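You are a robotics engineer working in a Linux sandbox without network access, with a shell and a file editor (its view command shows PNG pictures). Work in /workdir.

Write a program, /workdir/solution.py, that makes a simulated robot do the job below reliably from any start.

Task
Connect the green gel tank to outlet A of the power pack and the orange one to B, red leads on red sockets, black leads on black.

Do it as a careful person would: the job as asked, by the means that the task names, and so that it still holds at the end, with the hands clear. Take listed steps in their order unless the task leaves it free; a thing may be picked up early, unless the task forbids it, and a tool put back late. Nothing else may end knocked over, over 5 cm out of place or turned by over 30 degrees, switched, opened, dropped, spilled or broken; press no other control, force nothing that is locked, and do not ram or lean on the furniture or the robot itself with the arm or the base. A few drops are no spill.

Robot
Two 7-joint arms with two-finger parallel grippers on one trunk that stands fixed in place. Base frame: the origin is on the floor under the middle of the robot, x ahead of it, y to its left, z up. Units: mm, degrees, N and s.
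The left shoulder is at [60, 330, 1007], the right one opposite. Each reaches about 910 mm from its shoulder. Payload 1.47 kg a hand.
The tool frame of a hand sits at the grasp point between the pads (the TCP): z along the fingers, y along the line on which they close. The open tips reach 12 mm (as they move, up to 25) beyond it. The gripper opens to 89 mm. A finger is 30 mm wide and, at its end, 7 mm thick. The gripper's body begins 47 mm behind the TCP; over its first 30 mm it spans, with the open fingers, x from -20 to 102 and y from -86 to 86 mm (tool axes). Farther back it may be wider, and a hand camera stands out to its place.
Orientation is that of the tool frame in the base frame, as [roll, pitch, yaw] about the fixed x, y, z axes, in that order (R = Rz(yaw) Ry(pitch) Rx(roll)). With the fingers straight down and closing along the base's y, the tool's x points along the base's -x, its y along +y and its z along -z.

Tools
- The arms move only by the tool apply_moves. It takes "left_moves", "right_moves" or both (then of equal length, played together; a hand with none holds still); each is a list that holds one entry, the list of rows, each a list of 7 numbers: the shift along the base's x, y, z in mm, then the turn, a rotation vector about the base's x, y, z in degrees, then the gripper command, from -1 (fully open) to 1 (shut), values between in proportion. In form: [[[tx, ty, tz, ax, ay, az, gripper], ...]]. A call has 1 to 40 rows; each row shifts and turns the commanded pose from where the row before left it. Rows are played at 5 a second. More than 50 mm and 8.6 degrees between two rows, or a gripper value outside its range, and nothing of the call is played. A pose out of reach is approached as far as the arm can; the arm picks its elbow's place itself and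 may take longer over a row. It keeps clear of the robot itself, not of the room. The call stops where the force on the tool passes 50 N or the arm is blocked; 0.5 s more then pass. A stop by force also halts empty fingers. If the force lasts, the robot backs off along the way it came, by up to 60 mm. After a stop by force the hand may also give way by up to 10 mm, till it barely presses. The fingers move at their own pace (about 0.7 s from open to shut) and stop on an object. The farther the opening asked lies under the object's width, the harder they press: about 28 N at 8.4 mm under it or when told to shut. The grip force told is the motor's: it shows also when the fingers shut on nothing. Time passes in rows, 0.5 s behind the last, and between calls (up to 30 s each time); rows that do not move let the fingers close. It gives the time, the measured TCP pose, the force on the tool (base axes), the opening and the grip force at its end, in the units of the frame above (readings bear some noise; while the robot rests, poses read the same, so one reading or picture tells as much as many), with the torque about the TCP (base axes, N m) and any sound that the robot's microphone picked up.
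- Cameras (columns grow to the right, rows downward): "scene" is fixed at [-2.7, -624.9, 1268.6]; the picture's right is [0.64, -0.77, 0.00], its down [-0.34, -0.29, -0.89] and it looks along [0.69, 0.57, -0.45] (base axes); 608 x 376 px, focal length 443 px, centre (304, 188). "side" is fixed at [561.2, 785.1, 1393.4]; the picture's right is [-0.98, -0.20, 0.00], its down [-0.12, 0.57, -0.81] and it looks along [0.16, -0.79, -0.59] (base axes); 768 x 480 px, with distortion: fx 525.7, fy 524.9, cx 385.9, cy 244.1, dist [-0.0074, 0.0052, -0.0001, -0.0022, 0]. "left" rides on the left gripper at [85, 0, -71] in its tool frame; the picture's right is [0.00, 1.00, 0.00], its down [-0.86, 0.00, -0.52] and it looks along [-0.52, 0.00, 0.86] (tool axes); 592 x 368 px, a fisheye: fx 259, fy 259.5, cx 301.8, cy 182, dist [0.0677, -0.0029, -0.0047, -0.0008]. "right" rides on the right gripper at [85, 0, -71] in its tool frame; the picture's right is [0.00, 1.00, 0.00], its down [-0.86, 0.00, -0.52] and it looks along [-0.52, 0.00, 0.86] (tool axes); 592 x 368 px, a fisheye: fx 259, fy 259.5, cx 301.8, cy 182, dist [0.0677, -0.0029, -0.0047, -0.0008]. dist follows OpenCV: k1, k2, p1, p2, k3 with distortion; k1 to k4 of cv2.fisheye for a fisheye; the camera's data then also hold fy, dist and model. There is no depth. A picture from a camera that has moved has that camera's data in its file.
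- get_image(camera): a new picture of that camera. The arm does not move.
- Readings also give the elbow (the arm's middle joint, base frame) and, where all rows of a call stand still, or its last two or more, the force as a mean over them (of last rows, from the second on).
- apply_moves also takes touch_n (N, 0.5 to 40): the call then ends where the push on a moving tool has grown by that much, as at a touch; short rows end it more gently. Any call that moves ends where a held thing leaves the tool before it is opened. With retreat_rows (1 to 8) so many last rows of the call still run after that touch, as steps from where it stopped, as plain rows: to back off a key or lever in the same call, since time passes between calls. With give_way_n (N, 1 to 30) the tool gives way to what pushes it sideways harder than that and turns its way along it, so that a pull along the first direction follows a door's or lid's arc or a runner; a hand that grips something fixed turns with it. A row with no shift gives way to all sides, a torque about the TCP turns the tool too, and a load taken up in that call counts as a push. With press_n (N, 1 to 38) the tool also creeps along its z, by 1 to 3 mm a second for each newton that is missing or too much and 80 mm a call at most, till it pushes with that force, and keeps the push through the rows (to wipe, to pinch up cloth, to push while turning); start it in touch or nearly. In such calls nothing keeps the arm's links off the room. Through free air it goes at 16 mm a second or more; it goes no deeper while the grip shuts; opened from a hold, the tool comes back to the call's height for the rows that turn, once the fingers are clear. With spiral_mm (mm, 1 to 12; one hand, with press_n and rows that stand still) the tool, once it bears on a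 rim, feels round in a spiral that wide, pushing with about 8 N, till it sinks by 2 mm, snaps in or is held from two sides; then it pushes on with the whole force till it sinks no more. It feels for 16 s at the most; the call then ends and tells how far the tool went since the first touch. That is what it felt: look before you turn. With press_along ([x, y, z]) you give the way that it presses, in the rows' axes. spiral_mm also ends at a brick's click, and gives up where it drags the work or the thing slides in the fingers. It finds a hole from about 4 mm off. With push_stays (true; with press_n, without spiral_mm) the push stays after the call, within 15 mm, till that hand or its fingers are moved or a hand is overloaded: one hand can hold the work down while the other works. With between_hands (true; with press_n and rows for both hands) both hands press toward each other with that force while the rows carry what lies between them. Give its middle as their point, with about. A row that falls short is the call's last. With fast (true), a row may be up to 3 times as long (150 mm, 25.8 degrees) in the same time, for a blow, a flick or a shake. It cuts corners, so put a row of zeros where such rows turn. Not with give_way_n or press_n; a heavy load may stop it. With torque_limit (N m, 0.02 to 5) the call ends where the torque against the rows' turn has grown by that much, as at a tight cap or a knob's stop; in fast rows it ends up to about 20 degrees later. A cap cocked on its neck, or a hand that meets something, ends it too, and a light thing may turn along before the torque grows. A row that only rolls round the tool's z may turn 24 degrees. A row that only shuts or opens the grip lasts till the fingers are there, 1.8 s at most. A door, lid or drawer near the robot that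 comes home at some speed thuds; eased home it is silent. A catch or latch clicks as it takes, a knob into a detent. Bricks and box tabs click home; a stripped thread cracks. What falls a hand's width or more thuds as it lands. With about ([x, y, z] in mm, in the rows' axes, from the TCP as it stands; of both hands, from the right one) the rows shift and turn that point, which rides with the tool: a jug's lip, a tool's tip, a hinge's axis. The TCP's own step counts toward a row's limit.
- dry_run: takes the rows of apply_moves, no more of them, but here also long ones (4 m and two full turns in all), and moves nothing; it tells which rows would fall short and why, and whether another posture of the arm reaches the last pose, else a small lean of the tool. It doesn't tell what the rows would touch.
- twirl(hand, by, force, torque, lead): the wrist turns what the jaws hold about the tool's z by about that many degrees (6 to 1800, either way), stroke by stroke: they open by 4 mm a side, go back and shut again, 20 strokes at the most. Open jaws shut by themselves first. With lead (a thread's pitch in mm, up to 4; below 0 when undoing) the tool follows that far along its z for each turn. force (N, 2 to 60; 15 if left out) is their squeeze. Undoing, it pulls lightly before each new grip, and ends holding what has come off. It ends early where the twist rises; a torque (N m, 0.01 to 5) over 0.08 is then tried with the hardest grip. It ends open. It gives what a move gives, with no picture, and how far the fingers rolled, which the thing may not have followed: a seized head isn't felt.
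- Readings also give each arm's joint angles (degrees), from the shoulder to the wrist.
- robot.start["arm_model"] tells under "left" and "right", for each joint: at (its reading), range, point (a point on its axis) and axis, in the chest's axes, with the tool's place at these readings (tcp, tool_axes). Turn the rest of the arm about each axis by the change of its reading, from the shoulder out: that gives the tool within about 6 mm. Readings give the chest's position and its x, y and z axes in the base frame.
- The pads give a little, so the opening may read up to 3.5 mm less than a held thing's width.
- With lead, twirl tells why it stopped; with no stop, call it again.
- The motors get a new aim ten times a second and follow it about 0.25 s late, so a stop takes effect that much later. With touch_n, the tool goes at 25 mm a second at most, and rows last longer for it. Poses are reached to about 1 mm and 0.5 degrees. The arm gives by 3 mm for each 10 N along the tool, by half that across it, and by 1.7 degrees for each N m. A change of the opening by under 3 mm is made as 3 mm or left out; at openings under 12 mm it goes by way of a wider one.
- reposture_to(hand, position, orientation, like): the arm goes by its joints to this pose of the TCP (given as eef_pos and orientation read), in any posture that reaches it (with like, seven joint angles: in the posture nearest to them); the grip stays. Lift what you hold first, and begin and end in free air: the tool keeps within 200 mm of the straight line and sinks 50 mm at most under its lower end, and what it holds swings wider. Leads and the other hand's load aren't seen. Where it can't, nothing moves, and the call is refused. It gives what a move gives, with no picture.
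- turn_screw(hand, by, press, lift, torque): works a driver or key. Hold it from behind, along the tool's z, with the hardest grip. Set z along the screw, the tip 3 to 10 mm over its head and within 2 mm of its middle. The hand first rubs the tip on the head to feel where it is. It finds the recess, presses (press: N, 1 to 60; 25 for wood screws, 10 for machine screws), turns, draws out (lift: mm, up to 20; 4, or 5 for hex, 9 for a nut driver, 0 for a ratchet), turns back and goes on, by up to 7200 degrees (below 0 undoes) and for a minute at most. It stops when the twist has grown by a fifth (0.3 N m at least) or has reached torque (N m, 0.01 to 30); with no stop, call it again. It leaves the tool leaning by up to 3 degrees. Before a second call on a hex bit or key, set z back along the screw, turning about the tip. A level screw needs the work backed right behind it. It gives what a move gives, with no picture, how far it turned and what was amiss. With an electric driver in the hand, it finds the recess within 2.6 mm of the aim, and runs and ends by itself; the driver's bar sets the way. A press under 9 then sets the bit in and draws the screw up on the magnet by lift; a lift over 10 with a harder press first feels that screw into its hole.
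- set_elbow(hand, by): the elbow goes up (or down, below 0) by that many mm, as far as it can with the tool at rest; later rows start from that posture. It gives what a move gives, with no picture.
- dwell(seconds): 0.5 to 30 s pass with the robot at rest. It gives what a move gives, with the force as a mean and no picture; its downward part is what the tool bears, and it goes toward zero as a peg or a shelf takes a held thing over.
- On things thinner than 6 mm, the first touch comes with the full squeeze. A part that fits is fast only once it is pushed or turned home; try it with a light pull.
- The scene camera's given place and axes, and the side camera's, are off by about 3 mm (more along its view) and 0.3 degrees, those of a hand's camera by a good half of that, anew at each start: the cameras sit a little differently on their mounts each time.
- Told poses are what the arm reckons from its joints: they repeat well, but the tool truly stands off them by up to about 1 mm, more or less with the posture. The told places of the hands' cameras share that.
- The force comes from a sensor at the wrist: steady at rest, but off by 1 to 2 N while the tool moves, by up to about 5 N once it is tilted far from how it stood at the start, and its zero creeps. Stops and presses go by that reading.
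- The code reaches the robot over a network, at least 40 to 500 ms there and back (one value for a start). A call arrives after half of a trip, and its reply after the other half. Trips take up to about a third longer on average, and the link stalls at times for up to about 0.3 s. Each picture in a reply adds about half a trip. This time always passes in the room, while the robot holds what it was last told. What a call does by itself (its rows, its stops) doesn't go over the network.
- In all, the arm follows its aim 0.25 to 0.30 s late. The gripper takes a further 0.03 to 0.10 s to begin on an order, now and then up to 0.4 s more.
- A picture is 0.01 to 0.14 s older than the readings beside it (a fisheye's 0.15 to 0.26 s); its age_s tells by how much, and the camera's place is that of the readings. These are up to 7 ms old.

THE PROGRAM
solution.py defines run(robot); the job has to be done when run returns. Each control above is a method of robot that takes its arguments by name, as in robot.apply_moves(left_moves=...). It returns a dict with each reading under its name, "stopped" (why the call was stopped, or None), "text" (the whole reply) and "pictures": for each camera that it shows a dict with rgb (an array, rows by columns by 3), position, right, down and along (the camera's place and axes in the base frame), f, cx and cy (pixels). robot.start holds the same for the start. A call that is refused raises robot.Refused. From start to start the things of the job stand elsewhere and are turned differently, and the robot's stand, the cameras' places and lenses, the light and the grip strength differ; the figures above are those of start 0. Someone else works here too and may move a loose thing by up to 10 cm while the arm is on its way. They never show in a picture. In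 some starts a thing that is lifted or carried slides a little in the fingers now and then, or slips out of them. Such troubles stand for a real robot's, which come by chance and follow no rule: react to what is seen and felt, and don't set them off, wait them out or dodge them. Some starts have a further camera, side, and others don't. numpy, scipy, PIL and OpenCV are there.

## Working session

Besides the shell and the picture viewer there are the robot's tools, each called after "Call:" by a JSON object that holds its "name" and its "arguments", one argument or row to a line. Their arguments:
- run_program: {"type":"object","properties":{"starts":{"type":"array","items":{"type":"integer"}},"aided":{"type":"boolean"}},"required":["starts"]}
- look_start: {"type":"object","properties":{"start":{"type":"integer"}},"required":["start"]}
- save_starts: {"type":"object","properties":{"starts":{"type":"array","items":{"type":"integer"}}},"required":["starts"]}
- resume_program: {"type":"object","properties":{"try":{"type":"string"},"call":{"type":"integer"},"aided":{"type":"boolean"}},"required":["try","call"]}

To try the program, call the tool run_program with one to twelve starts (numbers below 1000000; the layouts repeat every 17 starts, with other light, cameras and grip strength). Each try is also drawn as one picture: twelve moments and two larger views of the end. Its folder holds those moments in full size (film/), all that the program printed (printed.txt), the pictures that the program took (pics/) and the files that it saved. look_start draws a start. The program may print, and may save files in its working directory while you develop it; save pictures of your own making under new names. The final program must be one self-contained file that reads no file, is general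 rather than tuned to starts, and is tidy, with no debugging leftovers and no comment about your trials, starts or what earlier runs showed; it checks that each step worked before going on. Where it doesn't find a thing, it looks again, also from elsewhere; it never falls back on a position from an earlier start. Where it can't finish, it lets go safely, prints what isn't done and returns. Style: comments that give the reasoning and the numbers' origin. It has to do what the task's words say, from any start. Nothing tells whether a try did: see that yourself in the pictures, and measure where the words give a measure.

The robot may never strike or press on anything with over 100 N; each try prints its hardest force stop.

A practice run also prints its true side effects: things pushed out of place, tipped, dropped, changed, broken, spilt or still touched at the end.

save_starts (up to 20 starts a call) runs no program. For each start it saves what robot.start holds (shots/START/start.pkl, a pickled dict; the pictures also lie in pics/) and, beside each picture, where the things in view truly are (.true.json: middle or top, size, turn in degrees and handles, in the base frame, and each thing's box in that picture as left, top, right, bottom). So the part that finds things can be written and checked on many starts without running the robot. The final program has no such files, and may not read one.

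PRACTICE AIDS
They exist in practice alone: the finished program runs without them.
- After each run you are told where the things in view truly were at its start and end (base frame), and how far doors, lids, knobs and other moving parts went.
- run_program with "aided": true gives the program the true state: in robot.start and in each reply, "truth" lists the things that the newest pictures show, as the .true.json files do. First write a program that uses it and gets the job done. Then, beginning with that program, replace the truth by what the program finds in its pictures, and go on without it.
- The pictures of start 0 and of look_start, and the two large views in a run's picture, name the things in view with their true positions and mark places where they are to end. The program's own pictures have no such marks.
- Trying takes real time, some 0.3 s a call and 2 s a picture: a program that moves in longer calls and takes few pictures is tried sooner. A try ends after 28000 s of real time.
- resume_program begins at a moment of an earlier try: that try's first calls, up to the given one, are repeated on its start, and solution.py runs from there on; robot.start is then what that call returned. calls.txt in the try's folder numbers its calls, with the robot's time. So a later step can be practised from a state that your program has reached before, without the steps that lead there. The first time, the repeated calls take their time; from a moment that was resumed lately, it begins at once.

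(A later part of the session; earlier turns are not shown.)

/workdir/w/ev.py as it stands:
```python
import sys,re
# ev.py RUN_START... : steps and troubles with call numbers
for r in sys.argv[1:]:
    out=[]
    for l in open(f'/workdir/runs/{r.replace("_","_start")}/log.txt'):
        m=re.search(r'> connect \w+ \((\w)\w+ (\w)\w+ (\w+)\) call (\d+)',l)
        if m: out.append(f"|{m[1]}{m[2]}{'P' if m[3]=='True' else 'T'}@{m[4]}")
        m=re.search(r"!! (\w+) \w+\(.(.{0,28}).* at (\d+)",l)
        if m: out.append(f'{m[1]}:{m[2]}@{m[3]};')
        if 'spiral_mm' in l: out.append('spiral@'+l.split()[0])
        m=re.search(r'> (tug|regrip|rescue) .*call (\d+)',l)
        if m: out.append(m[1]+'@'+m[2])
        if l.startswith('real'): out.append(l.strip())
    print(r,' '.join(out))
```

Call:
{"name": "run_program", "arguments": {
  "starts": [136001,136002,136000,136003,136004,136007,136009,136010,136012,136014],
  "aided": true
}}

```text
start 136001: the program ran to its end; ended at 1304 s after 573 calls; force stops 0; side effects: none; picture: runs/032_start136001/film.png
truly, at the start (base frame, mm): red lead middle [764.0, 190.0, 742.0]; red banana plug middle [613.0, 157.0, 746.0], turned -86.0 degrees; red banana plug middle [610.0, 202.0, 746.0], turned -86.0 degrees; black lead middle [811.0, 376.0, 742.0]; black banana plug middle [667.0, 317.0, 746.0], turned -76.0 degrees; black banana plug middle [657.0, 361.0, 746.0], turned -76.0 degrees; black lead middle [755.0, -416.0, 743.0]; black banana plug middle [600.0, -409.0, 746.0], turned -88.0 degrees; black banana plug middle [605.0, -450.0, 746.0], turned -78.0 degrees; red lead middle [814.0, -427.0, 745.0]; red banana plug middle [683.0, -505.0, 746.0], turned -55.0 degrees; red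 banana plug middle [706.0, -540.0, 746.0], turned -48.0 degrees; electrophoresis tank middle [676.0, -318.0, 780.0], turned -179.0 degrees; gel power pack middle [725.0, -131.0, 787.0], turned -91.0 degrees
truly, at the end (base frame, mm): red lead middle [595.0, 35.0, 817.0]; red banana plug middle [604.0, 67.0, 834.0], turned -121.0 degrees; red banana plug middle [636.0, -103.0, 780.0], turned 89.0 degrees; black lead middle [651.0, 38.0, 814.0]; black banana plug middle [638.0, -61.0, 780.0], turned 89.0 degrees; black banana plug middle [753.0, 53.0, 835.0], turned -137.0 degrees; black lead middle [688.0, -256.0, 793.0]; black banana plug middle [636.0, -155.0, 780.0], turned -91.0 degrees; black banana plug middle [751.0, -317.0, 835.0], turned -59.0 degrees; red lead middle [659.0, -278.0, 821.0]; red banana plug middle [601.0, -320.0, 835.0], turned 166.0 degrees; red banana plug middle [636.0, -197.0, 780.0], turned -91.0 degrees; electrophoresis tank middle [678.0, 60.0, 780.0], turned 174.0 degrees; electrophoresis tank middle [676.0, -318.0, 780.0], turned -179.0 degrees; gel power pack middle [725.0, -131.0, 787.0], turned -91.0 degrees
truly, parts that move: tip box lid turns from 0 (shut) to 110 (open) degrees: -0 at the start, -0 to -0 on the way, -0 at the end; tip box lid turns from 0 (shut) to 110 (open) degrees: -0 at the start, -0 to -0 on the way, -0 at the end; tip box lid turns from 0 (shut) to 110 (open) degrees: -0 at the start, -0 to -0 on the way, -0 at the end
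black socket of the orange tank: the plug has slipped out
red socket of outlet B: the plug has slipped out
All eight plugs are in.

start 136002: the program ran to its end; ended at 1432 s after 565 calls; force stops 0; side effects: none; picture: runs/032_start136002/film.png
truly, at the start (base frame, mm): red lead middle [787.0, 304.0, 743.0]; red banana plug middle [637.0, 260.0, 746.0], turned -83.0 degrees; red banana plug middle [636.0, 300.0, 746.0], turned -87.0 degrees; black lead middle [728.0, 312.0, 744.0]; black banana plug middle [575.0, 343.0, 746.0], turned -112.0 degrees; black banana plug middle [593.0, 387.0, 746.0], turned -110.0 degrees; black lead middle [777.0, -348.0, 742.0]; black banana plug middle [640.0, -276.0, 746.0], turned -109.0 degrees; black banana plug middle [625.0, -318.0, 746.0], turned -109.0 degrees; red lead middle [710.0, -502.0, 727.0]; red banana plug middle [588.0, -416.0, 746.0], turned -121.0 degrees; red banana plug middle [565.0, -455.0, 746.0], turned -121.0 degrees; electrophoresis tank middle [671.0, 157.0, 780.0], turned -179.0 degrees
truly, at the end (base frame, mm): red lead middle [619.0, 147.0, 831.0]; red banana plug middle [596.0, 155.0, 835.0], turned -153.0 degrees; red banana plug middle [637.0, 10.0, 780.0], turned 93.0 degrees; black lead middle [663.0, 144.0, 833.0]; black banana plug middle [745.0, 159.0, 834.0], turned 10.0 degrees; black banana plug middle [637.0, 52.0, 780.0], turned 91.0 degrees; black lead middle [815.0, -252.0, 800.0]; black banana plug middle [672.0, -258.0, 746.0], turned -68.0 degrees; black banana plug middle [741.0, -185.0, 834.0], turned -39.0 degrees; red lead middle [578.0, -200.0, 788.0]; red banana plug middle [642.0, -84.0, 780.0], turned 92.0 degrees; red banana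 plug middle [591.0, -189.0, 834.0], turned 31.0 degrees; electrophoresis tank middle [666.0, -187.0, 780.0], turned -179.0 degrees; electrophoresis tank middle [671.0, 157.0, 780.0], turned -179.0 degrees; gel power pack middle [727.0, -13.0, 787.0], turned -88.0 degrees
truly, parts that move: tip box lid turns from 0 (shut) to 110 (open) degrees: -0 at the start, -0 to -0 on the way, -0 at the end
black socket of the orange tank: the plug has slipped out
black socket of outlet B: there is no room for the fingers at the plug
black socket of outlet B: there is no room for the fingers at the plug
black socket of outlet B: there is no room for the fingers at the plug
black socket of outlet B: there is no room for the fingers at the plug
black socket of outlet B: there is no room for the fingers at the plug
black socket of outlet B: there is no room for the fingers at the plug
black socket of outlet B: there is no room for the fingers at the plug
black socket of outlet B: there is no room for the fingers at the plug
black socket of outlet B: there is no room for the fingers at the plug
black socket of outlet B: there is no room for the fingers at the plug
Not done: black socket of outlet B.

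start 136000: the program ran to its end; ended at 1181 s after 473 calls; force stops 0; side effects: none; picture: runs/032_start136000/film.png
truly, at the start (base frame, mm): red lead middle [707.0, 269.0, 743.0]; red banana plug middle [556.0, 248.0, 746.0], turned -91.0 degrees; red banana plug middle [557.0, 293.0, 746.0], turned -91.0 degrees; black lead middle [784.0, 311.0, 742.0]; black banana plug middle [630.0, 289.0, 746.0], turned -91.0 degrees; black banana plug middle [631.0, 335.0, 746.0], turned -91.0 degrees; black lead middle [717.0, -321.0, 742.0]; black banana plug middle [563.0, -309.0, 746.0], turned -86.0 degrees; black banana plug middle [566.0, -353.0, 746.0], turned -86.0 degrees; red lead middle [731.0, -494.0, 731.0]; red banana plug middle [594.0, -429.0, 746.0], turned -111.0 degrees; red banana plug middle [579.0, -471.0, 746.0], turned -110.0 degrees; electrophoresis tank middle [670.0, 157.0, 780.0], turned 178.0 degrees; electrophoresis tank middle [662.0, -201.0, 780.0], turned 179.0 degrees; gel power pack middle [719.0, -16.0, 787.0], turned -87.0 degrees
truly, at the end (base frame, mm): red lead middle [646.0, 35.0, 829.0]; red banana plug middle [628.0, 4.0, 780.0], turned -87.0 degrees; red banana plug middle [595.0, 159.0, 834.0], turned -155.0 degrees; black lead middle [633.0, 169.0, 809.0]; black banana plug middle [745.0, 155.0, 834.0], turned -142.0 degrees; black banana plug middle [627.0, 46.0, 780.0], turned -87.0 degrees; black lead middle [656.0, -165.0, 808.0]; black banana plug middle [737.0, -202.0, 835.0], turned -38.0 degrees; black banana plug middle [633.0, -47.0, 780.0], turned 93.0 degrees; red lead middle [571.0, -209.0, 789.0]; red banana plug middle [635.0, -89.0, 780.0], turned 93.0 degrees; red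 banana plug middle [587.0, -199.0, 835.0], turned 31.0 degrees; electrophoresis tank middle [662.0, -201.0, 780.0], turned 179.0 degrees; electrophoresis tank middle [670.0, 157.0, 780.0], turned 178.0 degrees; gel power pack middle [719.0, -16.0, 787.0], turned -87.0 degrees
truly, parts that move: tip box lid turns from 0 (shut) to 110 (open) degrees: -0 at the start, -0 to -0 on the way, -0 at the end
red socket of the green tank: the plug has slipped out
black socket of outlet B: the plug has slipped out
All eight plugs are in.

start 136003: the program ran to its end; ended at 1108 s after 509 calls; force stops 0; side effects: none; picture: runs/032_start136003/film.png
truly, at the start (base frame, mm): red lead middle [803.0, 344.0, 742.0]; red banana plug middle [650.0, 323.0, 746.0], turned -91.0 degrees; red banana plug middle [651.0, 368.0, 746.0], turned -91.0 degrees; black lead middle [761.0, 421.0, 742.0]; black banana plug middle [606.0, 417.0, 746.0], turned -97.0 degrees; black banana plug middle [611.0, 462.0, 746.0], turned -97.0 degrees; black lead middle [796.0, -281.0, 742.0]; black banana plug middle [643.0, -256.0, 746.0], turned -91.0 degrees; black banana plug middle [643.0, -301.0, 746.0], turned -91.0 degrees; red lead middle [742.0, -362.0, 742.0]; red banana plug middle [588.0, -349.0, 746.0], turned -87.0 degrees; red banana plug middle [591.0, -394.0, 746.0], turned -87.0 degrees; electrophoresis tank middle [652.0, -146.0, 780.0], turned -179.0 degrees; electrophoresis tank middle [679.0, 215.0, 780.0], turned -177.0 degrees; gel power pack middle [721.0, 40.0, 787.0], turned -90.0 degrees
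truly, at the end (base frame, mm): red lead middle [582.0, 199.0, 810.0]; red banana plug middle [604.0, 211.0, 834.0], turned -141.0 degrees; red banana plug middle [633.0, 66.0, 780.0], turned 91.0 degrees; black lead middle [649.0, 215.0, 814.0]; black banana plug middle [631.0, 107.0, 780.0], turned 90.0 degrees; black banana plug middle [754.0, 220.0, 834.0], turned -167.0 degrees; black lead middle [655.0, -92.0, 804.0]; black banana plug middle [727.0, -145.0, 834.0], turned -30.0 degrees; black banana plug middle [633.0, 14.0, 780.0], turned 90.0 degrees; red lead middle [532.0, -117.0, 782.0]; red banana plug middle [633.0, -28.0, 780.0], turned 92.0 degrees; red banana plug middle [577.0, -148.0, 835.0], turned -61.0 degrees; electrophoresis tank middle [652.0, -146.0, 780.0], turned -179.0 degrees; electrophoresis tank middle [679.0, 215.0, 780.0], turned -177.0 degrees; gel power pack middle [721.0, 40.0, 787.0], turned -90.0 degrees
truly, parts that move: tip box lid turns from 0 (shut) to 110 (open) degrees: -0 at the start, -0 to -0 on the way, -0 at the end
black socket of outlet B: the plug has slipped out
red socket of the orange tank: the plug has slipped out
All eight plugs are in.

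start 136004: the program ran to its end; ended at 1753 s after 622 calls; force stops 0; side effects: none; picture: runs/032_start136004/film.png
truly, at the start (base frame, mm): red lead middle [704.0, 297.0, 742.0]; red banana plug middle [551.0, 274.0, 746.0], turned -90.0 degrees; red banana plug middle [551.0, 319.0, 746.0], turned -90.0 degrees; black lead middle [791.0, 406.0, 742.0]; black banana plug middle [645.0, 355.0, 746.0], turned -79.0 degrees; black banana plug middle [637.0, 399.0, 746.0], turned -79.0 degrees; black lead middle [814.0, -291.0, 742.0]; black banana plug middle [663.0, -325.0, 746.0], turned -69.0 degrees; black banana plug middle [679.0, -367.0, 746.0], turned -69.0 degrees; red lead middle [726.0, -394.0, 742.0]; red banana plug middle [570.0, -388.0, 746.0], turned -60.0 degrees; red banana plug middle [592.0, -427.0, 746.0], turned -60.0 degrees; electrophoresis tank middle [662.0, -198.0, 780.0], turned -175.0 degrees; electrophoresis tank middle [657.0, 166.0, 780.0], turned 178.0 degrees
truly, at the end (base frame, mm): red lead middle [585.0, 140.0, 818.0]; red banana plug middle [582.0, 168.0, 835.0], turned -140.0 degrees; red banana plug middle [642.0, 5.0, 780.0], turned 92.0 degrees; black lead middle [633.0, 160.0, 824.0]; black banana plug middle [642.0, 47.0, 780.0], turned 91.0 degrees; black banana plug middle [732.0, 164.0, 834.0], turned -130.0 degrees; black lead middle [663.0, -155.0, 806.0]; black banana plug middle [737.0, -192.0, 834.0], turned -35.0 degrees; black banana plug middle [640.0, -47.0, 780.0], turned 91.0 degrees; red lead middle [580.0, -206.0, 791.0]; red banana plug middle [643.0, -89.0, 780.0], turned 91.0 degrees; red banana plug middle [587.0, -205.0, 835.0], turned -22.0 degrees; electrophoresis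 tank middle [657.0, 166.0, 780.0], turned 178.0 degrees; electrophoresis tank middle [662.0, -198.0, 780.0], turned -175.0 degrees; gel power pack middle [732.0, -19.0, 787.0], turned -89.0 degrees
truly, parts that move: tip box lid turns from 0 (shut) to 110 (open) degrees: -0 at the start, -0 to -0 on the way, -0 at the end
black socket of the green tank: the plug has slipped out
black socket of outlet A: the plug has slipped out
black socket of outlet B: the plug did not snap in
black socket of outlet B: the plug is not where it was seen
black socket of outlet B: the plug is not where it was seen
black socket of outlet B: the plug is not where it was seen
black socket of outlet B: two views of the plug do not agree
black socket of outlet B: the plug is not where it was seen
black socket of outlet B: the plug is not where it was seen
black socket of outlet B: the plug is not where it was seen
black socket of outlet B: two views of the plug do not agree
black socket of outlet B: the plug is not where it was seen
Not done: black socket of outlet B.

start 136007: the program ran to its end; ended at 1401 s after 562 calls; force stops 0; side effects: none; picture: runs/032_start136007/film.png
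truly, at the start (base frame, mm): red lead middle [716.0, 362.0, 742.0]; red banana plug middle [561.0, 368.0, 746.0], turned -100.0 degrees; red banana plug middle [569.0, 412.0, 746.0], turned -100.0 degrees; black lead middle [752.0, 507.0, 742.0]; black banana plug middle [600.0, 475.0, 746.0], turned -86.0 degrees; black banana plug middle [598.0, 520.0, 746.0], turned -86.0 degrees; black lead middle [714.0, -197.0, 742.0]; black banana plug middle [560.0, -198.0, 746.0], turned -81.0 degrees; black banana plug middle [566.0, -242.0, 746.0], turned -81.0 degrees; red lead middle [794.0, -348.0, 742.0]; red banana plug middle [641.0, -325.0, 746.0], turned -91.0 degrees; red banana plug middle [640.0, -370.0, 746.0], turned -91.0 degrees; electrophoresis tank middle [662.0, -108.0, 780.0], turned -177.0 degrees; electrophoresis tank middle [646.0, 256.0, 780.0], turned 179.0 degrees; gel power pack middle [728.0, 71.0, 787.0], turned -91.0 degrees
truly, at the end (base frame, mm): red lead middle [578.0, 230.0, 820.0]; red banana plug middle [572.0, 257.0, 834.0], turned -138.0 degrees; red banana plug middle [641.0, 99.0, 780.0], turned 89.0 degrees; black lead middle [809.0, 259.0, 791.0]; black banana plug middle [722.0, 255.0, 834.0], turned -142.0 degrees; black banana plug middle [670.0, 320.0, 746.0], turned 84.0 degrees; black lead middle [658.0, -73.0, 809.0]; black banana plug middle [736.0, -104.0, 834.0], turned -61.0 degrees; black banana plug middle [639.0, 47.0, 780.0], turned 89.0 degrees; red lead middle [538.0, -82.0, 777.0]; red banana plug middle [638.0, 5.0, 780.0], turned 88.0 degrees; red banana plug middle [587.0, -112.0, 834.0], turned -32.0 degrees; electrophoresis tank middle [646.0, 256.0, 780.0], turned 179.0 degrees; electrophoresis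 tank middle [662.0, -108.0, 780.0], turned -177.0 degrees; gel power pack middle [728.0, 71.0, 787.0], turned -91.0 degrees
truly, parts that move: tip box lid turns from 0 (shut) to 110 (open) degrees: -0 at the start, -0 to -0 on the way, -0 at the end
black socket of the green tank: the plug has slipped out
black socket of outlet A: there is no room for the fingers at the plug
black socket of outlet A: there is no room for the fingers at the plug
black socket of outlet A: the plug is not where it was seen
black socket of outlet A: there is no room for the fingers at the plug
black socket of outlet A: the plug is not where it was seen
black socket of outlet A: there is no room for the fingers at the plug
black socket of outlet A: there is no room for the fingers at the plug
black socket of outlet A: the plug is not where it was seen
black socket of outlet A: there is no room for the fingers at the plug
black socket of outlet A: there is no room for the fingers at the plug
black socket of outlet B: the plug has slipped out
Not done: black socket of outlet A.

start 136009: the program ran to its end; ended at 1159 s after 584 calls; force stops 0; side effects: none; picture: runs/032_start136009/film.png
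truly, at the start (base frame, mm): red lead middle [748.0, 257.0, 742.0]; red banana plug middle [594.0, 266.0, 746.0], turned -102.0 degrees; red banana plug middle [603.0, 310.0, 746.0], turned -102.0 degrees; black lead middle [726.0, 357.0, 742.0]; black banana plug middle [571.0, 350.0, 746.0], turned -96.0 degrees; black banana plug middle [575.0, 395.0, 746.0], turned -96.0 degrees; black lead middle [803.0, -301.0, 742.0]; black banana plug middle [649.0, -305.0, 746.0], turned -80.0 degrees; black banana plug middle [656.0, -349.0, 746.0], turned -80.0 degrees; red lead middle [710.0, -396.0, 742.0]; red banana plug middle [556.0, -362.0, 746.0], turned -86.0 degrees; red banana plug middle [560.0, -407.0, 746.0], turned -86.0 degrees; electrophoresis tank middle [666.0, 158.0, 780.0], turned -175.0 degrees; gel power pack middle [730.0, -32.0, 787.0], turned -93.0 degrees; electrophoresis tank middle [682.0, -211.0, 780.0], turned 177.0 degrees
truly, at the end (base frame, mm): red lead middle [578.0, 127.0, 810.0]; red banana plug middle [591.0, 152.0, 835.0], turned -138.0 degrees; red banana plug middle [642.0, -2.0, 780.0], turned 87.0 degrees; black lead middle [643.0, 163.0, 814.0]; black banana plug middle [645.0, 40.0, 780.0], turned 87.0 degrees; black banana plug middle [741.0, 165.0, 835.0], turned -166.0 degrees; black lead middle [671.0, -172.0, 808.0]; black banana plug middle [757.0, -215.0, 834.0], turned -54.0 degrees; black banana plug middle [638.0, -53.0, 780.0], turned 87.0 degrees; red lead middle [592.0, -216.0, 787.0]; red banana plug middle [607.0, -207.0, 835.0], turned -44.0 degrees; red banana plug middle [638.0, -95.0, 780.0], turned 87.0 degrees; electrophoresis tank middle [666.0, 158.0, 780.0], turned -175.0 degrees; electrophoresis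 tank middle [682.0, -211.0, 780.0], turned 177.0 degrees; gel power pack middle [730.0, -32.0, 787.0], turned -93.0 degrees
truly, parts that move: tip box lid turns from 0 (shut) to 110 (open) degrees: -0 at the start, -0 to -0 on the way, -0 at the end; tip box lid turns from 0 (shut) to 110 (open) degrees: -0 at the start, -0 to -0 on the way, -0 at the end; tip box lid turns from 0 (shut) to 110 (open) degrees: -0 at the start, -0 to -0 on the way, -0 at the end
black socket of outlet A: the plug has slipped out
black socket of outlet B: the fingertips stand too high for the plug
red socket of the orange tank: the plug has slipped out
All eight plugs are in.

start 136010: the program ran to its end; ended at 1044 s after 492 calls; force stops 0; side effects: none; picture: runs/032_start136010/film.png
truly, at the start (base frame, mm): red lead middle [806.0, 266.0, 742.0]; red banana plug middle [653.0, 251.0, 746.0], turned -93.0 degrees; red banana plug middle [655.0, 296.0, 746.0], turned -93.0 degrees; black lead middle [780.0, 408.0, 742.0]; black banana plug middle [629.0, 376.0, 746.0], turned -86.0 degrees; black banana plug middle [626.0, 421.0, 746.0], turned -86.0 degrees; black lead middle [814.0, -291.0, 742.0]; black banana plug middle [661.0, -316.0, 746.0], turned -73.0 degrees; black banana plug middle [674.0, -358.0, 746.0], turned -73.0 degrees; red lead middle [735.0, -462.0, 742.0]; red banana plug middle [596.0, -394.0, 746.0], turned -108.0 degrees; red banana plug middle [583.0, -437.0, 746.0], turned -108.0 degrees; electrophoresis tank middle [645.0, 154.0, 780.0], turned 180.0 degrees; electrophoresis tank middle [665.0, -205.0, 780.0], turned 180.0 degrees; gel power pack middle [713.0, -30.0, 787.0], turned -95.0 degrees
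truly, at the end (base frame, mm): red lead middle [588.0, 143.0, 812.0]; red banana plug middle [570.0, 154.0, 834.0], turned -128.0 degrees; red banana plug middle [626.0, 4.0, 780.0], turned 86.0 degrees; black lead middle [618.0, 156.0, 819.0]; black banana plug middle [631.0, 46.0, 780.0], turned 85.0 degrees; black banana plug middle [720.0, 153.0, 834.0], turned -140.0 degrees; black lead middle [649.0, -168.0, 808.0]; black banana plug middle [740.0, -205.0, 835.0], turned -39.0 degrees; black banana plug middle [622.0, -48.0, 780.0], turned -94.0 degrees; red lead middle [525.0, -185.0, 794.0]; red banana plug middle [620.0, -90.0, 780.0], turned -95.0 degrees; red banana plug middle [590.0, -205.0, 834.0], turned -60.0 degrees; electrophoresis tank middle [645.0, 154.0, 780.0], turned 180.0 degrees; electrophoresis tank middle [665.0, -205.0, 780.0], turned 180.0 degrees; gel power pack middle [713.0, -30.0, 787.0], turned -95.0 degrees
truly, parts that move: tip box lid turns from 0 (shut) to 110 (open) degrees: -0 at the start, -0 to -0 on the way, -0 at the end; tip box lid turns from 0 (shut) to 110 (open) degrees: -0 at the start, -0 to -0 on the way, -0 at the end; tip box lid turns from 0 (shut) to 110 (open) degrees: -0 at the start, -0 to -0 on the way, -0 at the end
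red socket of outlet A: the plug has slipped out
red socket of the orange tank: the plug has slipped out
All eight plugs are in.

start 136012: the program ran to its end; ended at 1619 s after 591 calls; force stops 0; side effects: none; picture: runs/032_start136012/film.png
truly, at the start (base frame, mm): red lead middle [814.0, 358.0, 742.0]; red banana plug middle [687.0, 270.0, 746.0], turned -64.0 degrees; red banana plug middle [667.0, 310.0, 746.0], turned -64.0 degrees; black lead middle [705.0, 264.0, 742.0]; black banana plug middle [551.0, 249.0, 746.0], turned -93.0 degrees; black banana plug middle [554.0, 294.0, 746.0], turned -93.0 degrees; black lead middle [759.0, -318.0, 742.0]; black banana plug middle [605.0, -308.0, 746.0], turned -86.0 degrees; black banana plug middle [608.0, -353.0, 746.0], turned -86.0 degrees; red lead middle [799.0, -446.0, 742.0]; red banana plug middle [646.0, -417.0, 746.0], turned -92.0 degrees; red banana plug middle [645.0, -462.0, 746.0], turned -92.0 degrees; electrophoresis tank middle [665.0, 165.0, 780.0], turned 180.0 degrees; electrophoresis tank middle [687.0, -201.0, 780.0], turned 174.0 degrees; gel power pack middle [724.0, -19.0, 787.0], turned -84.0 degrees
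truly, at the end (base frame, mm): red lead middle [694.0, 224.0, 833.0]; red banana plug middle [589.0, 227.0, 746.0], turned -94.0 degrees; red banana plug middle [590.0, 165.0, 835.0], turned 147.0 degrees; black lead middle [683.0, 155.0, 810.0]; black banana plug middle [740.0, 165.0, 835.0], turned -124.0 degrees; black banana plug middle [629.0, 40.0, 780.0], turned 96.0 degrees; black lead middle [644.0, -197.0, 809.0]; black banana plug middle [761.0, -209.0, 834.0], turned -39.0 degrees; black banana plug middle [639.0, -54.0, 780.0], turned -84.0 degrees; red lead middle [615.0, -195.0, 818.0]; red banana plug middle [644.0, -95.0, 780.0], turned 96.0 degrees; red banana plug middle [612.0, -194.0, 834.0], turned -55.0 degrees; electrophoresis tank middle [665.0, 165.0, 780.0], turned 180.0 degrees; electrophoresis tank middle [687.0, -201.0, 780.0], turned 174.0 degrees; gel power pack middle [724.0, -19.0, 787.0], turned -84.0 degrees
truly, parts that move: tip box lid turns from 0 (shut) to 110 (open) degrees: -0 at the start, -0 to -0 on the way, -0 at the end
red socket of outlet A: there is no room for the fingers at the plug
red socket of outlet A: there is no room for the fingers at the plug
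red socket of outlet A: there is no room for the fingers at the plug
red socket of outlet A: there is no room for the fingers at the plug
red socket of outlet A: there is no room for the fingers at the plug
red socket of outlet A: there is no room for the fingers at the plug
red socket of outlet A: two views of the plug do not agree
red socket of outlet A: the plug is not where it was seen
red socket of outlet A: there is no room for the fingers at the plug
red socket of outlet A: the plug is not where it was seen
red socket of the orange tank: the plug has slipped out
red socket of outlet B: the plug has slipped out
red socket of outlet B: two views of the plug do not agree
Not done: red socket of outlet A.

start 136014: the program ran to its end; ended at 1764 s after 644 calls; force stops 0; side effects: none; picture: runs/032_start136014/film.png
truly, at the start (base frame, mm): red lead middle [769.0, 236.0, 742.0]; red banana plug middle [616.0, 261.0, 746.0], turned -108.0 degrees; red banana plug middle [630.0, 304.0, 746.0], turned -108.0 degrees; black lead middle [757.0, 469.0, 742.0]; black banana plug middle [629.0, 382.0, 746.0], turned -64.0 degrees; black banana plug middle [609.0, 422.0, 746.0], turned -64.0 degrees; black lead middle [803.0, -320.0, 745.0]; black banana plug middle [643.0, -310.0, 746.0], turned -96.0 degrees; black banana plug middle [660.0, -346.0, 746.0], turned -86.0 degrees; red lead middle [767.0, -363.0, 743.0]; red banana plug middle [622.0, -409.0, 746.0], turned -75.0 degrees; red banana plug middle [636.0, -449.0, 746.0], turned -65.0 degrees; electrophoresis tank middle [686.0, -192.0, 780.0], turned -174.0 degrees; gel power pack middle [725.0, -13.0, 787.0], turned -91.0 degrees
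truly, at the end (base frame, mm): red lead middle [515.0, 94.0, 687.0]; red banana plug middle [585.0, 159.0, 835.0], turned -130.0 degrees; red banana plug middle [500.0, 68.0, 444.0], turned -64.0 degrees; black lead middle [630.0, 160.0, 813.0]; black banana plug middle [638.0, 56.0, 780.0], turned 89.0 degrees; black banana plug middle [735.0, 161.0, 834.0], turned -147.0 degrees; black lead middle [701.0, -253.0, 796.0]; black banana plug middle [683.0, -275.0, 746.0], turned -83.0 degrees; black banana plug middle [760.0, -185.0, 834.0], turned -24.0 degrees; red lead middle [624.0, -171.0, 818.0]; red banana plug middle [636.0, -80.0, 780.0], turned 90.0 degrees; red banana plug middle [611.0, -200.0, 835.0], turned -14.0 degrees; electrophoresis tank middle [660.0, 160.0, 780.0], turned -179.0 degrees; electrophoresis tank middle [686.0, -192.0, 780.0], turned -174.0 degrees; gel power pack middle [725.0, -13.0, 787.0], turned -91.0 degrees
truly, parts that move: tip box lid turns from 0 (shut) to 110 (open) degrees: -0 at the start, -0 to -0 on the way, -0 at the end
red socket of outlet A: the plug has slipped out
red socket of outlet A: the plug is not where it was seen
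red socket of outlet A: the plug is not where it was seen
red socket of outlet A: the plug is not where it was seen
red socket of outlet A: no free red plug was found
red socket of outlet A: no free red plug was found
red socket of outlet A: the plug is not where it was seen
red socket of outlet A: the plug is not where it was seen
red socket of outlet A: the plug is not where it was seen
red socket of outlet A: no free red plug was found
black socket of the orange tank: the plug has slipped out
black socket of outlet B: there is no room for the fingers at the plug
black socket of outlet B: there is no room for the fingers at the plug
black socket of outlet B: there is no room for the fingers at the plug
black socket of outlet B: there is no room for the fingers at the plug
black socket of outlet B: there is no room for the fingers at the plug
black socket of outlet B: the fingertips stand too high for the plug
black socket of outlet B: the plug is not where it was seen
black socket of outlet B: the plug is not where it was seen
black socket of outlet B: the plug is not where it was seen
black socket of outlet B: the plug is not where it was seen
Not done: red socket of outlet A; black socket of outlet B.
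```

```bash
cd /workdir
python3 w/ev.py 032_136004 | cut -c1-420; n=$(grep -n "did not snap\|< push_home False" runs/032_start136004/log.txt | head -1 | cut -d: -f1); sed -n "$((n-62)),$((n+45))p" runs/032_start136004/log.txt | sed -E 's/ +/ /g; s/ J \[[^]]*\]//; s/^ (v[0-9]+ [a-z]+).*/\1/' | cut -c1-150
```

```text
032_136004 |grT@22 |grP@64 |gbT@131 DROP:dropped at [715 285 915]")@149; haul:the plug has slipped out')@152; |gbP@208 DROP:dropped at [ 568  245 1080]"@224; haul:the plug has slipped out')@227; |obT@287 |obP@331 hold_pack:a pose is out of reach')@365; close_look:the plug is not where it was@408; close_look:the plug is not where it was@420; close_look:the plug is not where it was@433; close_look:two views of the plug
 m350 r t837 22 [ 580. -283. 1079.6] F [-0.5 -0.2 0.3] w 11.1 
 = haul right ([ 580.2 -281.7 1080.4] (0 0 0)) -> True
 m351 r t841 17 [ 579.9 -281.2 1060.8] F [-0.5 -0.2 0.5] w 11.1 
 m352 r t852 27 [566.4 -48.7 931.4] F [-0.5 -0.2 0.3] w 11.1 
 = haul right ([ 580.2 -281.7 1060.4] (135.76 0 0)) ([565.3 -48.3 930.4] (181.01 0 0)) -> True
 > approach right (orange black True) call 352
v53 left
 = find_pack v53 [730.9 -19.3 834.4] (190 200) -> (0.49 ([730.5 -17.7 834.4] 1.15))
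 m354 r t855 2 [575. -47.5 931.3] F [-0.7 -0.3 0.3] w 11.1 
 m355 r t861 13 [574.7 -47. 804.7] F [-0.6 -0.1 0.4] w 11.1 
 m356 r t863 5 [595.6 -47.2 806.4] F [-0.7 -0.2 0.5] w 11.1 
v54 right
 held truth centre in tool [-6.7 -0.8 24.4] tilt 98
 = find_tip v54 [-36. 0.1 23.4] 16 -> (0.19 [-40.5 0.1 23.4] 14.75)
 = find_hole v54 [656. -45.2 782.4] [1. 0. 0.] -> (0.30 [656. -45.1 779.9] black)
 < approach (v54 [656. -45.1 779.9])
 > enter right v54 [656. -45.1 779.9] [1. 0. 0.] call 357
 m358 r t865 3 [605. -40.1 803.2] F [-0.7 -0.2 0.4] w 11.1 
 m359 r t868 24 [621.3 -40.5 803.2] F [-1. -0.2 0.4] w 11.1 TOUCH 
 m360 r t871 6 [612.3 -45.9 800. ] F [-0.6 -0.2 0.5] w 11.1 
 m361 r t872 2 [616.1 -45.6 800. ] F [-0.6 -0.2 0.4] w 11.1 
 m362 r t874 2 [617.9 -45.9 798.6] F [-0.7 -0.2 0.4] w 11.1 
 m363 r t876 6 [624.3 -46. 800.1] F [-1.2 -0.4 0.6] w 11.1 TOUCH 
 m364 r t877 3 [628.7 -45.5 804.2] F [-4. -0.2 0.5] w 11.1 lean7 
 < enter ([661.8 -44.9 776.1] [-0.7 -0.2 0.4 0. -0.1 0. ])
 > hold_pack left call 364
 m365 l t880 14 [727.8 18.3 986.4] F [-1.4 -1.2 -0.4] w 0.0 
 !! hold_pack Trouble('a pose is out of reach') at 365 
 > release_pack left call 365
 m366 l t884 14 [ 555.5 302.3 1031.8] F [-0.7 0. 0.1] w 22.1 
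 = unwind left [ 555.5 302.3 1030.4] (0 20 0) -> None
 m368 r t889 9 [600.9 -46.8 805.4] F [-0.5 -0.2 0.3] w 11.1 
 m369 r t890 3 [596.9 -46.3 799.8] F [-0.5 -0.3 0.5] w 11.1 
v55 right
 held truth centre in tool [-7.4 0.2 25. ] tilt 94
 = find_tip v55 [-40.5 0.1 23.4] 16 -> (0.17 [-36.3 0.2 23.4] 11.50)
 = find_hole v55 [661.8 -44.9 776.1] [1. 0. 0.] -> (0.31 [661.8 -45. 776.4] black)
 > enter right v55 [661.8 -45. 776.4] [1. 0. 0.] call 370
 m371 r t893 4 [614.7 -40.3 799.5] F [-0.4 -0.3 0.2] w 11.1 
 m372 r t895 24 [620.9 -40.4 799.5] F [-0.9 -0.2 0.3] w 11.1 TOUCH 
 m373 r t897 5 [612.1 -46.7 802.8] F [-0.4 -0.2 0.3] w 11.1 
 m374 r t898 2 [615.7 -45.7 802.6] F [-0.6 -0.2 0.3] w 11.1 
 m375 r t900 2 [618.9 -46.2 802.4] F [-0.7 -0.3 0.2] w 11.1 
 m376 r t902 5 [624.8 -46.2 802.6] F [-2.8 -0.6 0.5] w 11.1 
 < enter ([657.3 -45.2 779.3] [-0.7 -0.3 0.2 0. -0.1 0. ])
 > hold_pack left call 376
 m377 l t906 14 [747.1 -12.7 892.3] F [-1.3 -1.4 -0.1] w 0.0 
 m378 l t909 14 [747.8 -12.3 861.6] F [-1.9 -1.2 -0.2] w 0.0 TOUCH 
 m379 l t911 3 [747. -12.3 861.5] F [ 2.2 -0.7 11.6] w 0.0 
 m380 l t912 3 [746.6 -12.2 861.5] F [ 7.4 -2. 22.8] w 0.0 
 m381 l t915 10 [746.6 -12.2 861.5] F [ 6.9 -1.6 23.8] w 0.0 push_stays 
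 > push_home right [657.3 -45.2 779.3] [1. 0. 0.] [-0.7 -0.3 0.2 0. -0.1 0. ] call 381
 m382 r t917 3 [626.3 -45.9 803. ] F [-6.9 -1.2 1.2] w 11.1 O [ 7.5 -1.7 23.5] [746.5 -12.2 861.5] 
 m383 r t918 3 [626.6 -45.9 803.1] F [-8.2 -0.9 1.5] w 11.1 O [ 6.9 -1.8 23.4] [746.5 -12.2 861.5] 
 m384 r t920 3 [629.5 -46.1 803.1] F [-8.4 -0.1 -0.4] w 11.1 O [ 7.6 -1.9 23.5] [746.5 -12.2 861.5] 
 m385 r t922 3 [630.7 -45.8 803.4] F [-15.9 -2. 1.2] w 11.1 O [ 8.3 -2. 23. ] [746.5 -12.2 861.5] 
 m386 r t923 3 [632.8 -45.7 806.5] F [-13.5 0. 4.6] w 9.7 O [ 7.1 -1.4 23.5] [746.2 -12.4 861.7] 
 m387 r t925 3 [635.6 -45.1 808.8] F [-16.6 -1.2 1.7] w 7.6 O [ 7.2 -2. 23.2] [746.2 -12.4 861.7] 
 m388 r t926 3 [641.4 -46. 811.4] F [-13.1 -0.2 2.2] w 0.0 O [ 5. -1.1 24.1] [745.5 -12.4 861.5] 
 m389 r t927 3 [641.4 -46. 811.4] F [-3.1 -0.7 0.7] w 0.0 O [ 4.6 -0.8 24.4] [745.5 -12.5 861.5] stopped in row 1 (right hand): the held thing left th
 m390 r t929 3 [640.8 -45.9 812.2] F [-0.6 -0.1 0.3] w 0.0 O [ 4.2 -0.8 24.6] [745.5 -12.5 861.5] 
 m391 r t930 3 [640.8 -45.9 812. ] F [-2.5 -0.5 0.4] w 0.0 O [ 4.2 -0.7 24.5] [745.5 -12.5 861.5] 
 < push_home False
 > release_pack left call 391
 m392 l t933 7 [745.9 -12.9 862. ] F [-1.7 -1.4 0. ] w 0.0 
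 m393 l t934 3 [746.1 -12.8 862.7] F [-1.7 -1.3 -0.3] w 0.0 
 m394 l t939 18 [ 555.1 302.4 1030.8] F [-0.9 -0.2 -0.2] w 22.1 
 m395 r t942 13 [596.7 -46.9 811.4] F [-0.6 -0.3 0.3] w 0.0 
 > recover right black call 395
 > lay_out right black call 395
 > let_go right call 395
 m396 r t944 1 [596.9 -46.9 811.6] F [-0.6 -0.3 0.2] w 22.1 
 m397 r t946 5 [596.5 -46.5 861.9] F [-0.6 -0.2 0.1] w 22.1 
 m398 r t953 33 [ 554.1 -338.6 1030.7] F [-0.7 0. 0.3] w 22.1 
 > spot_plug right black call 398
v56 right
 = find_tank v56 orange [ 663.3 -199.1 802.4] (230 180) -> (0.69 ([ 663.4 -199.2 802.4] -175.04))
 = find_pack v56 [730.5 -17.7 834.4] (190 200) -> (0.48 ([731.4 -19.2 834.4] 1.11))
 = find_plugs v56 [ 674.3 -338.8 746.4] (260 330) -> (([ 593.4 -425.9 746.4] 29.57 red 1.15 0.00 0) ([ 571. -387.2 746.4] 28.27 red 0.98 0.00 0) ([ 73
 = find_plugs v56 [ 674.3 -338.8 808.4] (260 330) -> (([ 598.3 -410. 808.4] 29.33 red 1.04 0.00 0) ([ 579.5 -377.9 808.4] 27.51 red 0.87 0.00 0) ([635
 = find_plugs v56 [ 674.3 -338.8 840.4] (260 330) -> (([ 600.7 -402. 840.4] 29.13 red 0.92 0.00 0) ([ 584. -373.3 840.4] 26.75 red 0.78 0.00 0) ([ 731
 m400 r t967 5 [ 695.7 -378.1 1029.9] F [-0.7 -0.3 0.6] w 22.1 
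v57 right
 = find_tank v57 orange [ 663.4 -199.2 802.4] (230 180) -> (0.73 ([ 663.6 -199.5 802.4] -174.91))
 = find_pack v57 [731.4 -19.2 834.4] (190 200) -> (0.51 ([731.8 -17.8 834.4] 1.06))
 = find_plugs v57 [ 815.9 -378.1 746.4] (260 330) -> (([ 572.6 -387.1 746.4] 28.66 red 0.63 0.00 0))
 = find_plugs v57 [ 815.9 -378.1 808.4] (260 330) -> (([ 602.7 -384.5 808.4] 26.84 red 0.61 0.00 0))
 = find_plugs v57 [ 815.9 -378.1 840.4] (260 330) -> (([ 619. -383.2 840.4] 25.97 red 0.58 0.00 0))
 m402 r t980 6 [ 525.4 -437.7 1030.7] F [-0.7 -0.3 0.2] w 22.1 
v58 right
 = find_tank v58 orange [ 663.6 -199.5 802.4] (230 180) -> (0.65 ([ 663.1 -200.7 802.4] -174.96))
 = find_pack v58 [731.8 -17.8 834.4] (190 200) -> (0.08 ([722. -20.8 834.4] 0.70))
 = find_plugs v58 [ 646. -437.8 746.4] (260 330) -> (([ 594.9 -425.5 746.4] 29.61 red 1.16 0.00 0) ([ 572.6 -386.9 746.4] 28.11 red 1.10 0.00 0) ([ 73
 = find_plugs v58 [ 646. -437.8 808.4] (260 330) -> (([ 594.6 -426. 808.4] 29.29 red 1.03 0.00 0) ([ 575.9 -394. 808.4] 27.32 red 0.97 0.00 0) ([ 765.
 = find_plugs v58 [ 646. -437.8 840.4] (260 330) -> (([ 594.8 -426.3 840.4] 28.64 red 0.93 0.00 0) ([ 577.9 -397.7 840.4] 26.47 red 0.83 0.00 0) ([ 73
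 m404 r t994 8 [ 565.8 -167.2 1030.4] F [-0.6 -0.4 0.4] w 22.1 
v59 right
 = find_tank v59 orange [ 663.1 -200.7 802.4] (230 180) -> (0.73 ([ 663.3 -197. 802.4] -175.22))
 = find_pack v59 [731.8 -17.8 834.4] (190 200) -> (0.47 ([731.3 -18.3 834.4] 1.11))
 = find_plugs v59 [ 686.3 -167.6 746.4] (260 330) -> (([ 569.9 -386.9 746.4] 29.15 red 0.75 0.00 0) ([ 593.1 -425.1 746.4] 30.13 red 0.65 0.00 0) ([64
 = find_plugs v59 [ 686.3 -167.6 808.4] (260 330) -> (([ 580.5 -349.5 808.4] 28.67 red 0.68 0.00 0) ([575. 146.1 808.4] 86.75 black 0.64 0.20 0) ([ 59
 = find_plugs v59 [ 686.3 -167.6 840.4] (260 330) -> (([ 585.9 -330.3 840.4] 27.96 red 0.62 0.00 0) ([582.9 150.8 840.4] -97.91 red 0.61 0.53 0) ([579
 m406 r t1008 7 [ 555.8 -338.5 1030.8] F [-0.5 -0.3 0.4] w 22.1 
 < spot_plug ([641.3 -34.2 746.4] -178.32 black 0.61 0.00 0)
 > pick_up right ([641.3 -34.2 746.4] -178.32 black 0.61 0.00 0) call 406
 > close_look right ([641.3 -34.2 746.4] -178.32 black 0.61 0.00 0) call 406
 m407 r t1014 27 [665.3 -34. 882.6] F [-0.5 -0.7 0.4] w 22.1 
v60 right
```

```bash
cd /workdir && wc -l src/*.py && cat mk.sh && cat src/10_head.py
```

```text
   73 src/10_head.py
  300 src/20_see.py
  247 src/30_hand.py
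  122 src/40_bench.py
  728 src/50_worker.py
 1470 total
#!/bin/bash
# mk.sh = dev build with logging; mk.sh final = clean build
cd /workdir
if [ "$1" = final ]; then cat src/*.py > solution.py; else cat src/*.py w/dev.py $1 > solution.py; fi
python3 -c "import ast;ast.parse(open('solution.py').read())" && (python3 -m pyflakes solution.py 2>/dev/null; wc -l solution.py)
"""Wire two gel tanks to a power pack with four banana leads.

Each hand works the tank on its own side of the pack.  It takes a plug from the table across the
barrel, with its camera on the cable's side, so that pin and socket show between the fingers in one
picture and the camera's errors cancel.  A lead goes to the tank first and then to the pack, which
the other hand holds down.  Units: mm, degrees, N; base frame unless said otherwise.
"""
from collections import namedtuple
from contextlib import contextmanager, suppress
from itertools import product

import cv2
import numpy as np
from scipy.ndimage import grey_closing, map_coordinates
from scipy.optimize import minimize
from scipy.spatial.transform import Rotation

X, Y, UP = np.eye(3)

# The equipment's sizes, measured in the hand cameras' pictures.  Heights count from the table.
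TANK_HALF = (108, 55)
FEET_ASIDE = 43                                 # from the tank's middle line
LID_TOP = 62
POST_TOP = 81
POST_ALONG = {'red': 76, 'black': -76}          # from the lid's middle, toward its red end
PACK_HALF = (75, 95)
PACK_TOP = 94
SOCKET_HEIGHT = 42
# Sockets to the left of the middle of the pack's face: outlet A (green tank), outlet B (orange).
SOCKET_LEFT = {('green', 'black'): 68, ('green', 'red'): 26,
               ('orange', 'black'): -26, ('orange', 'red'): -68}
PIN = 16                # a plug is a 16 mm pin, a 32 mm barrel and a 10 mm sleeve
PLUG_RADIUS = 6
TIP_TO_MIDDLE = 29

# The gripper.  With the jaws nearly shut the fingertips stand 25 mm beyond the TCP.
FINGERTIP = 25
JAWS = 22               # 5 mm of play on each side of a barrel, and narrow enough between leads
SNUG = 15               # the narrowest opening that does not yet touch a barrel
GRIP_BACK = 6.5         # this far behind a plug's middle the 30 mm pads end 4.5 mm short of the pin
# Outline of one finger and its links: (tool z, reach in y beyond the pad, half width in x).
FINGER = ((25, 7, 15), (8, 12, 15), (-22, 19, 15), (-37, 37, 15), (-50, 46, 31), (-77, 46, 31))

Pose = namedtuple('Pose', 'at heading')
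# A plug's heading runs from pin to cable, and its tilt raises the cable's end.
Plug = namedtuple('Plug', 'at heading colour score crowd tilt', defaults=[0])


class Trouble(Exception):
    """A step did not work out; the caller looks again and tries anew."""


def toward(heading):
    return np.array([np.cos(np.radians(heading)), np.sin(np.radians(heading)), 0.0])


def heading_of(vector):
    return float(np.degrees(np.arctan2(vector[1], vector[0])))


def wrap(angle, near=0):
    """The angle, give or take whole turns, that lies within half a turn of `near`."""
    return (angle - near + 180) % 360 - 180 + near


def norm(vector):
    return float(np.linalg.norm(vector))


def unit(vector):
    return vector / norm(vector)
```

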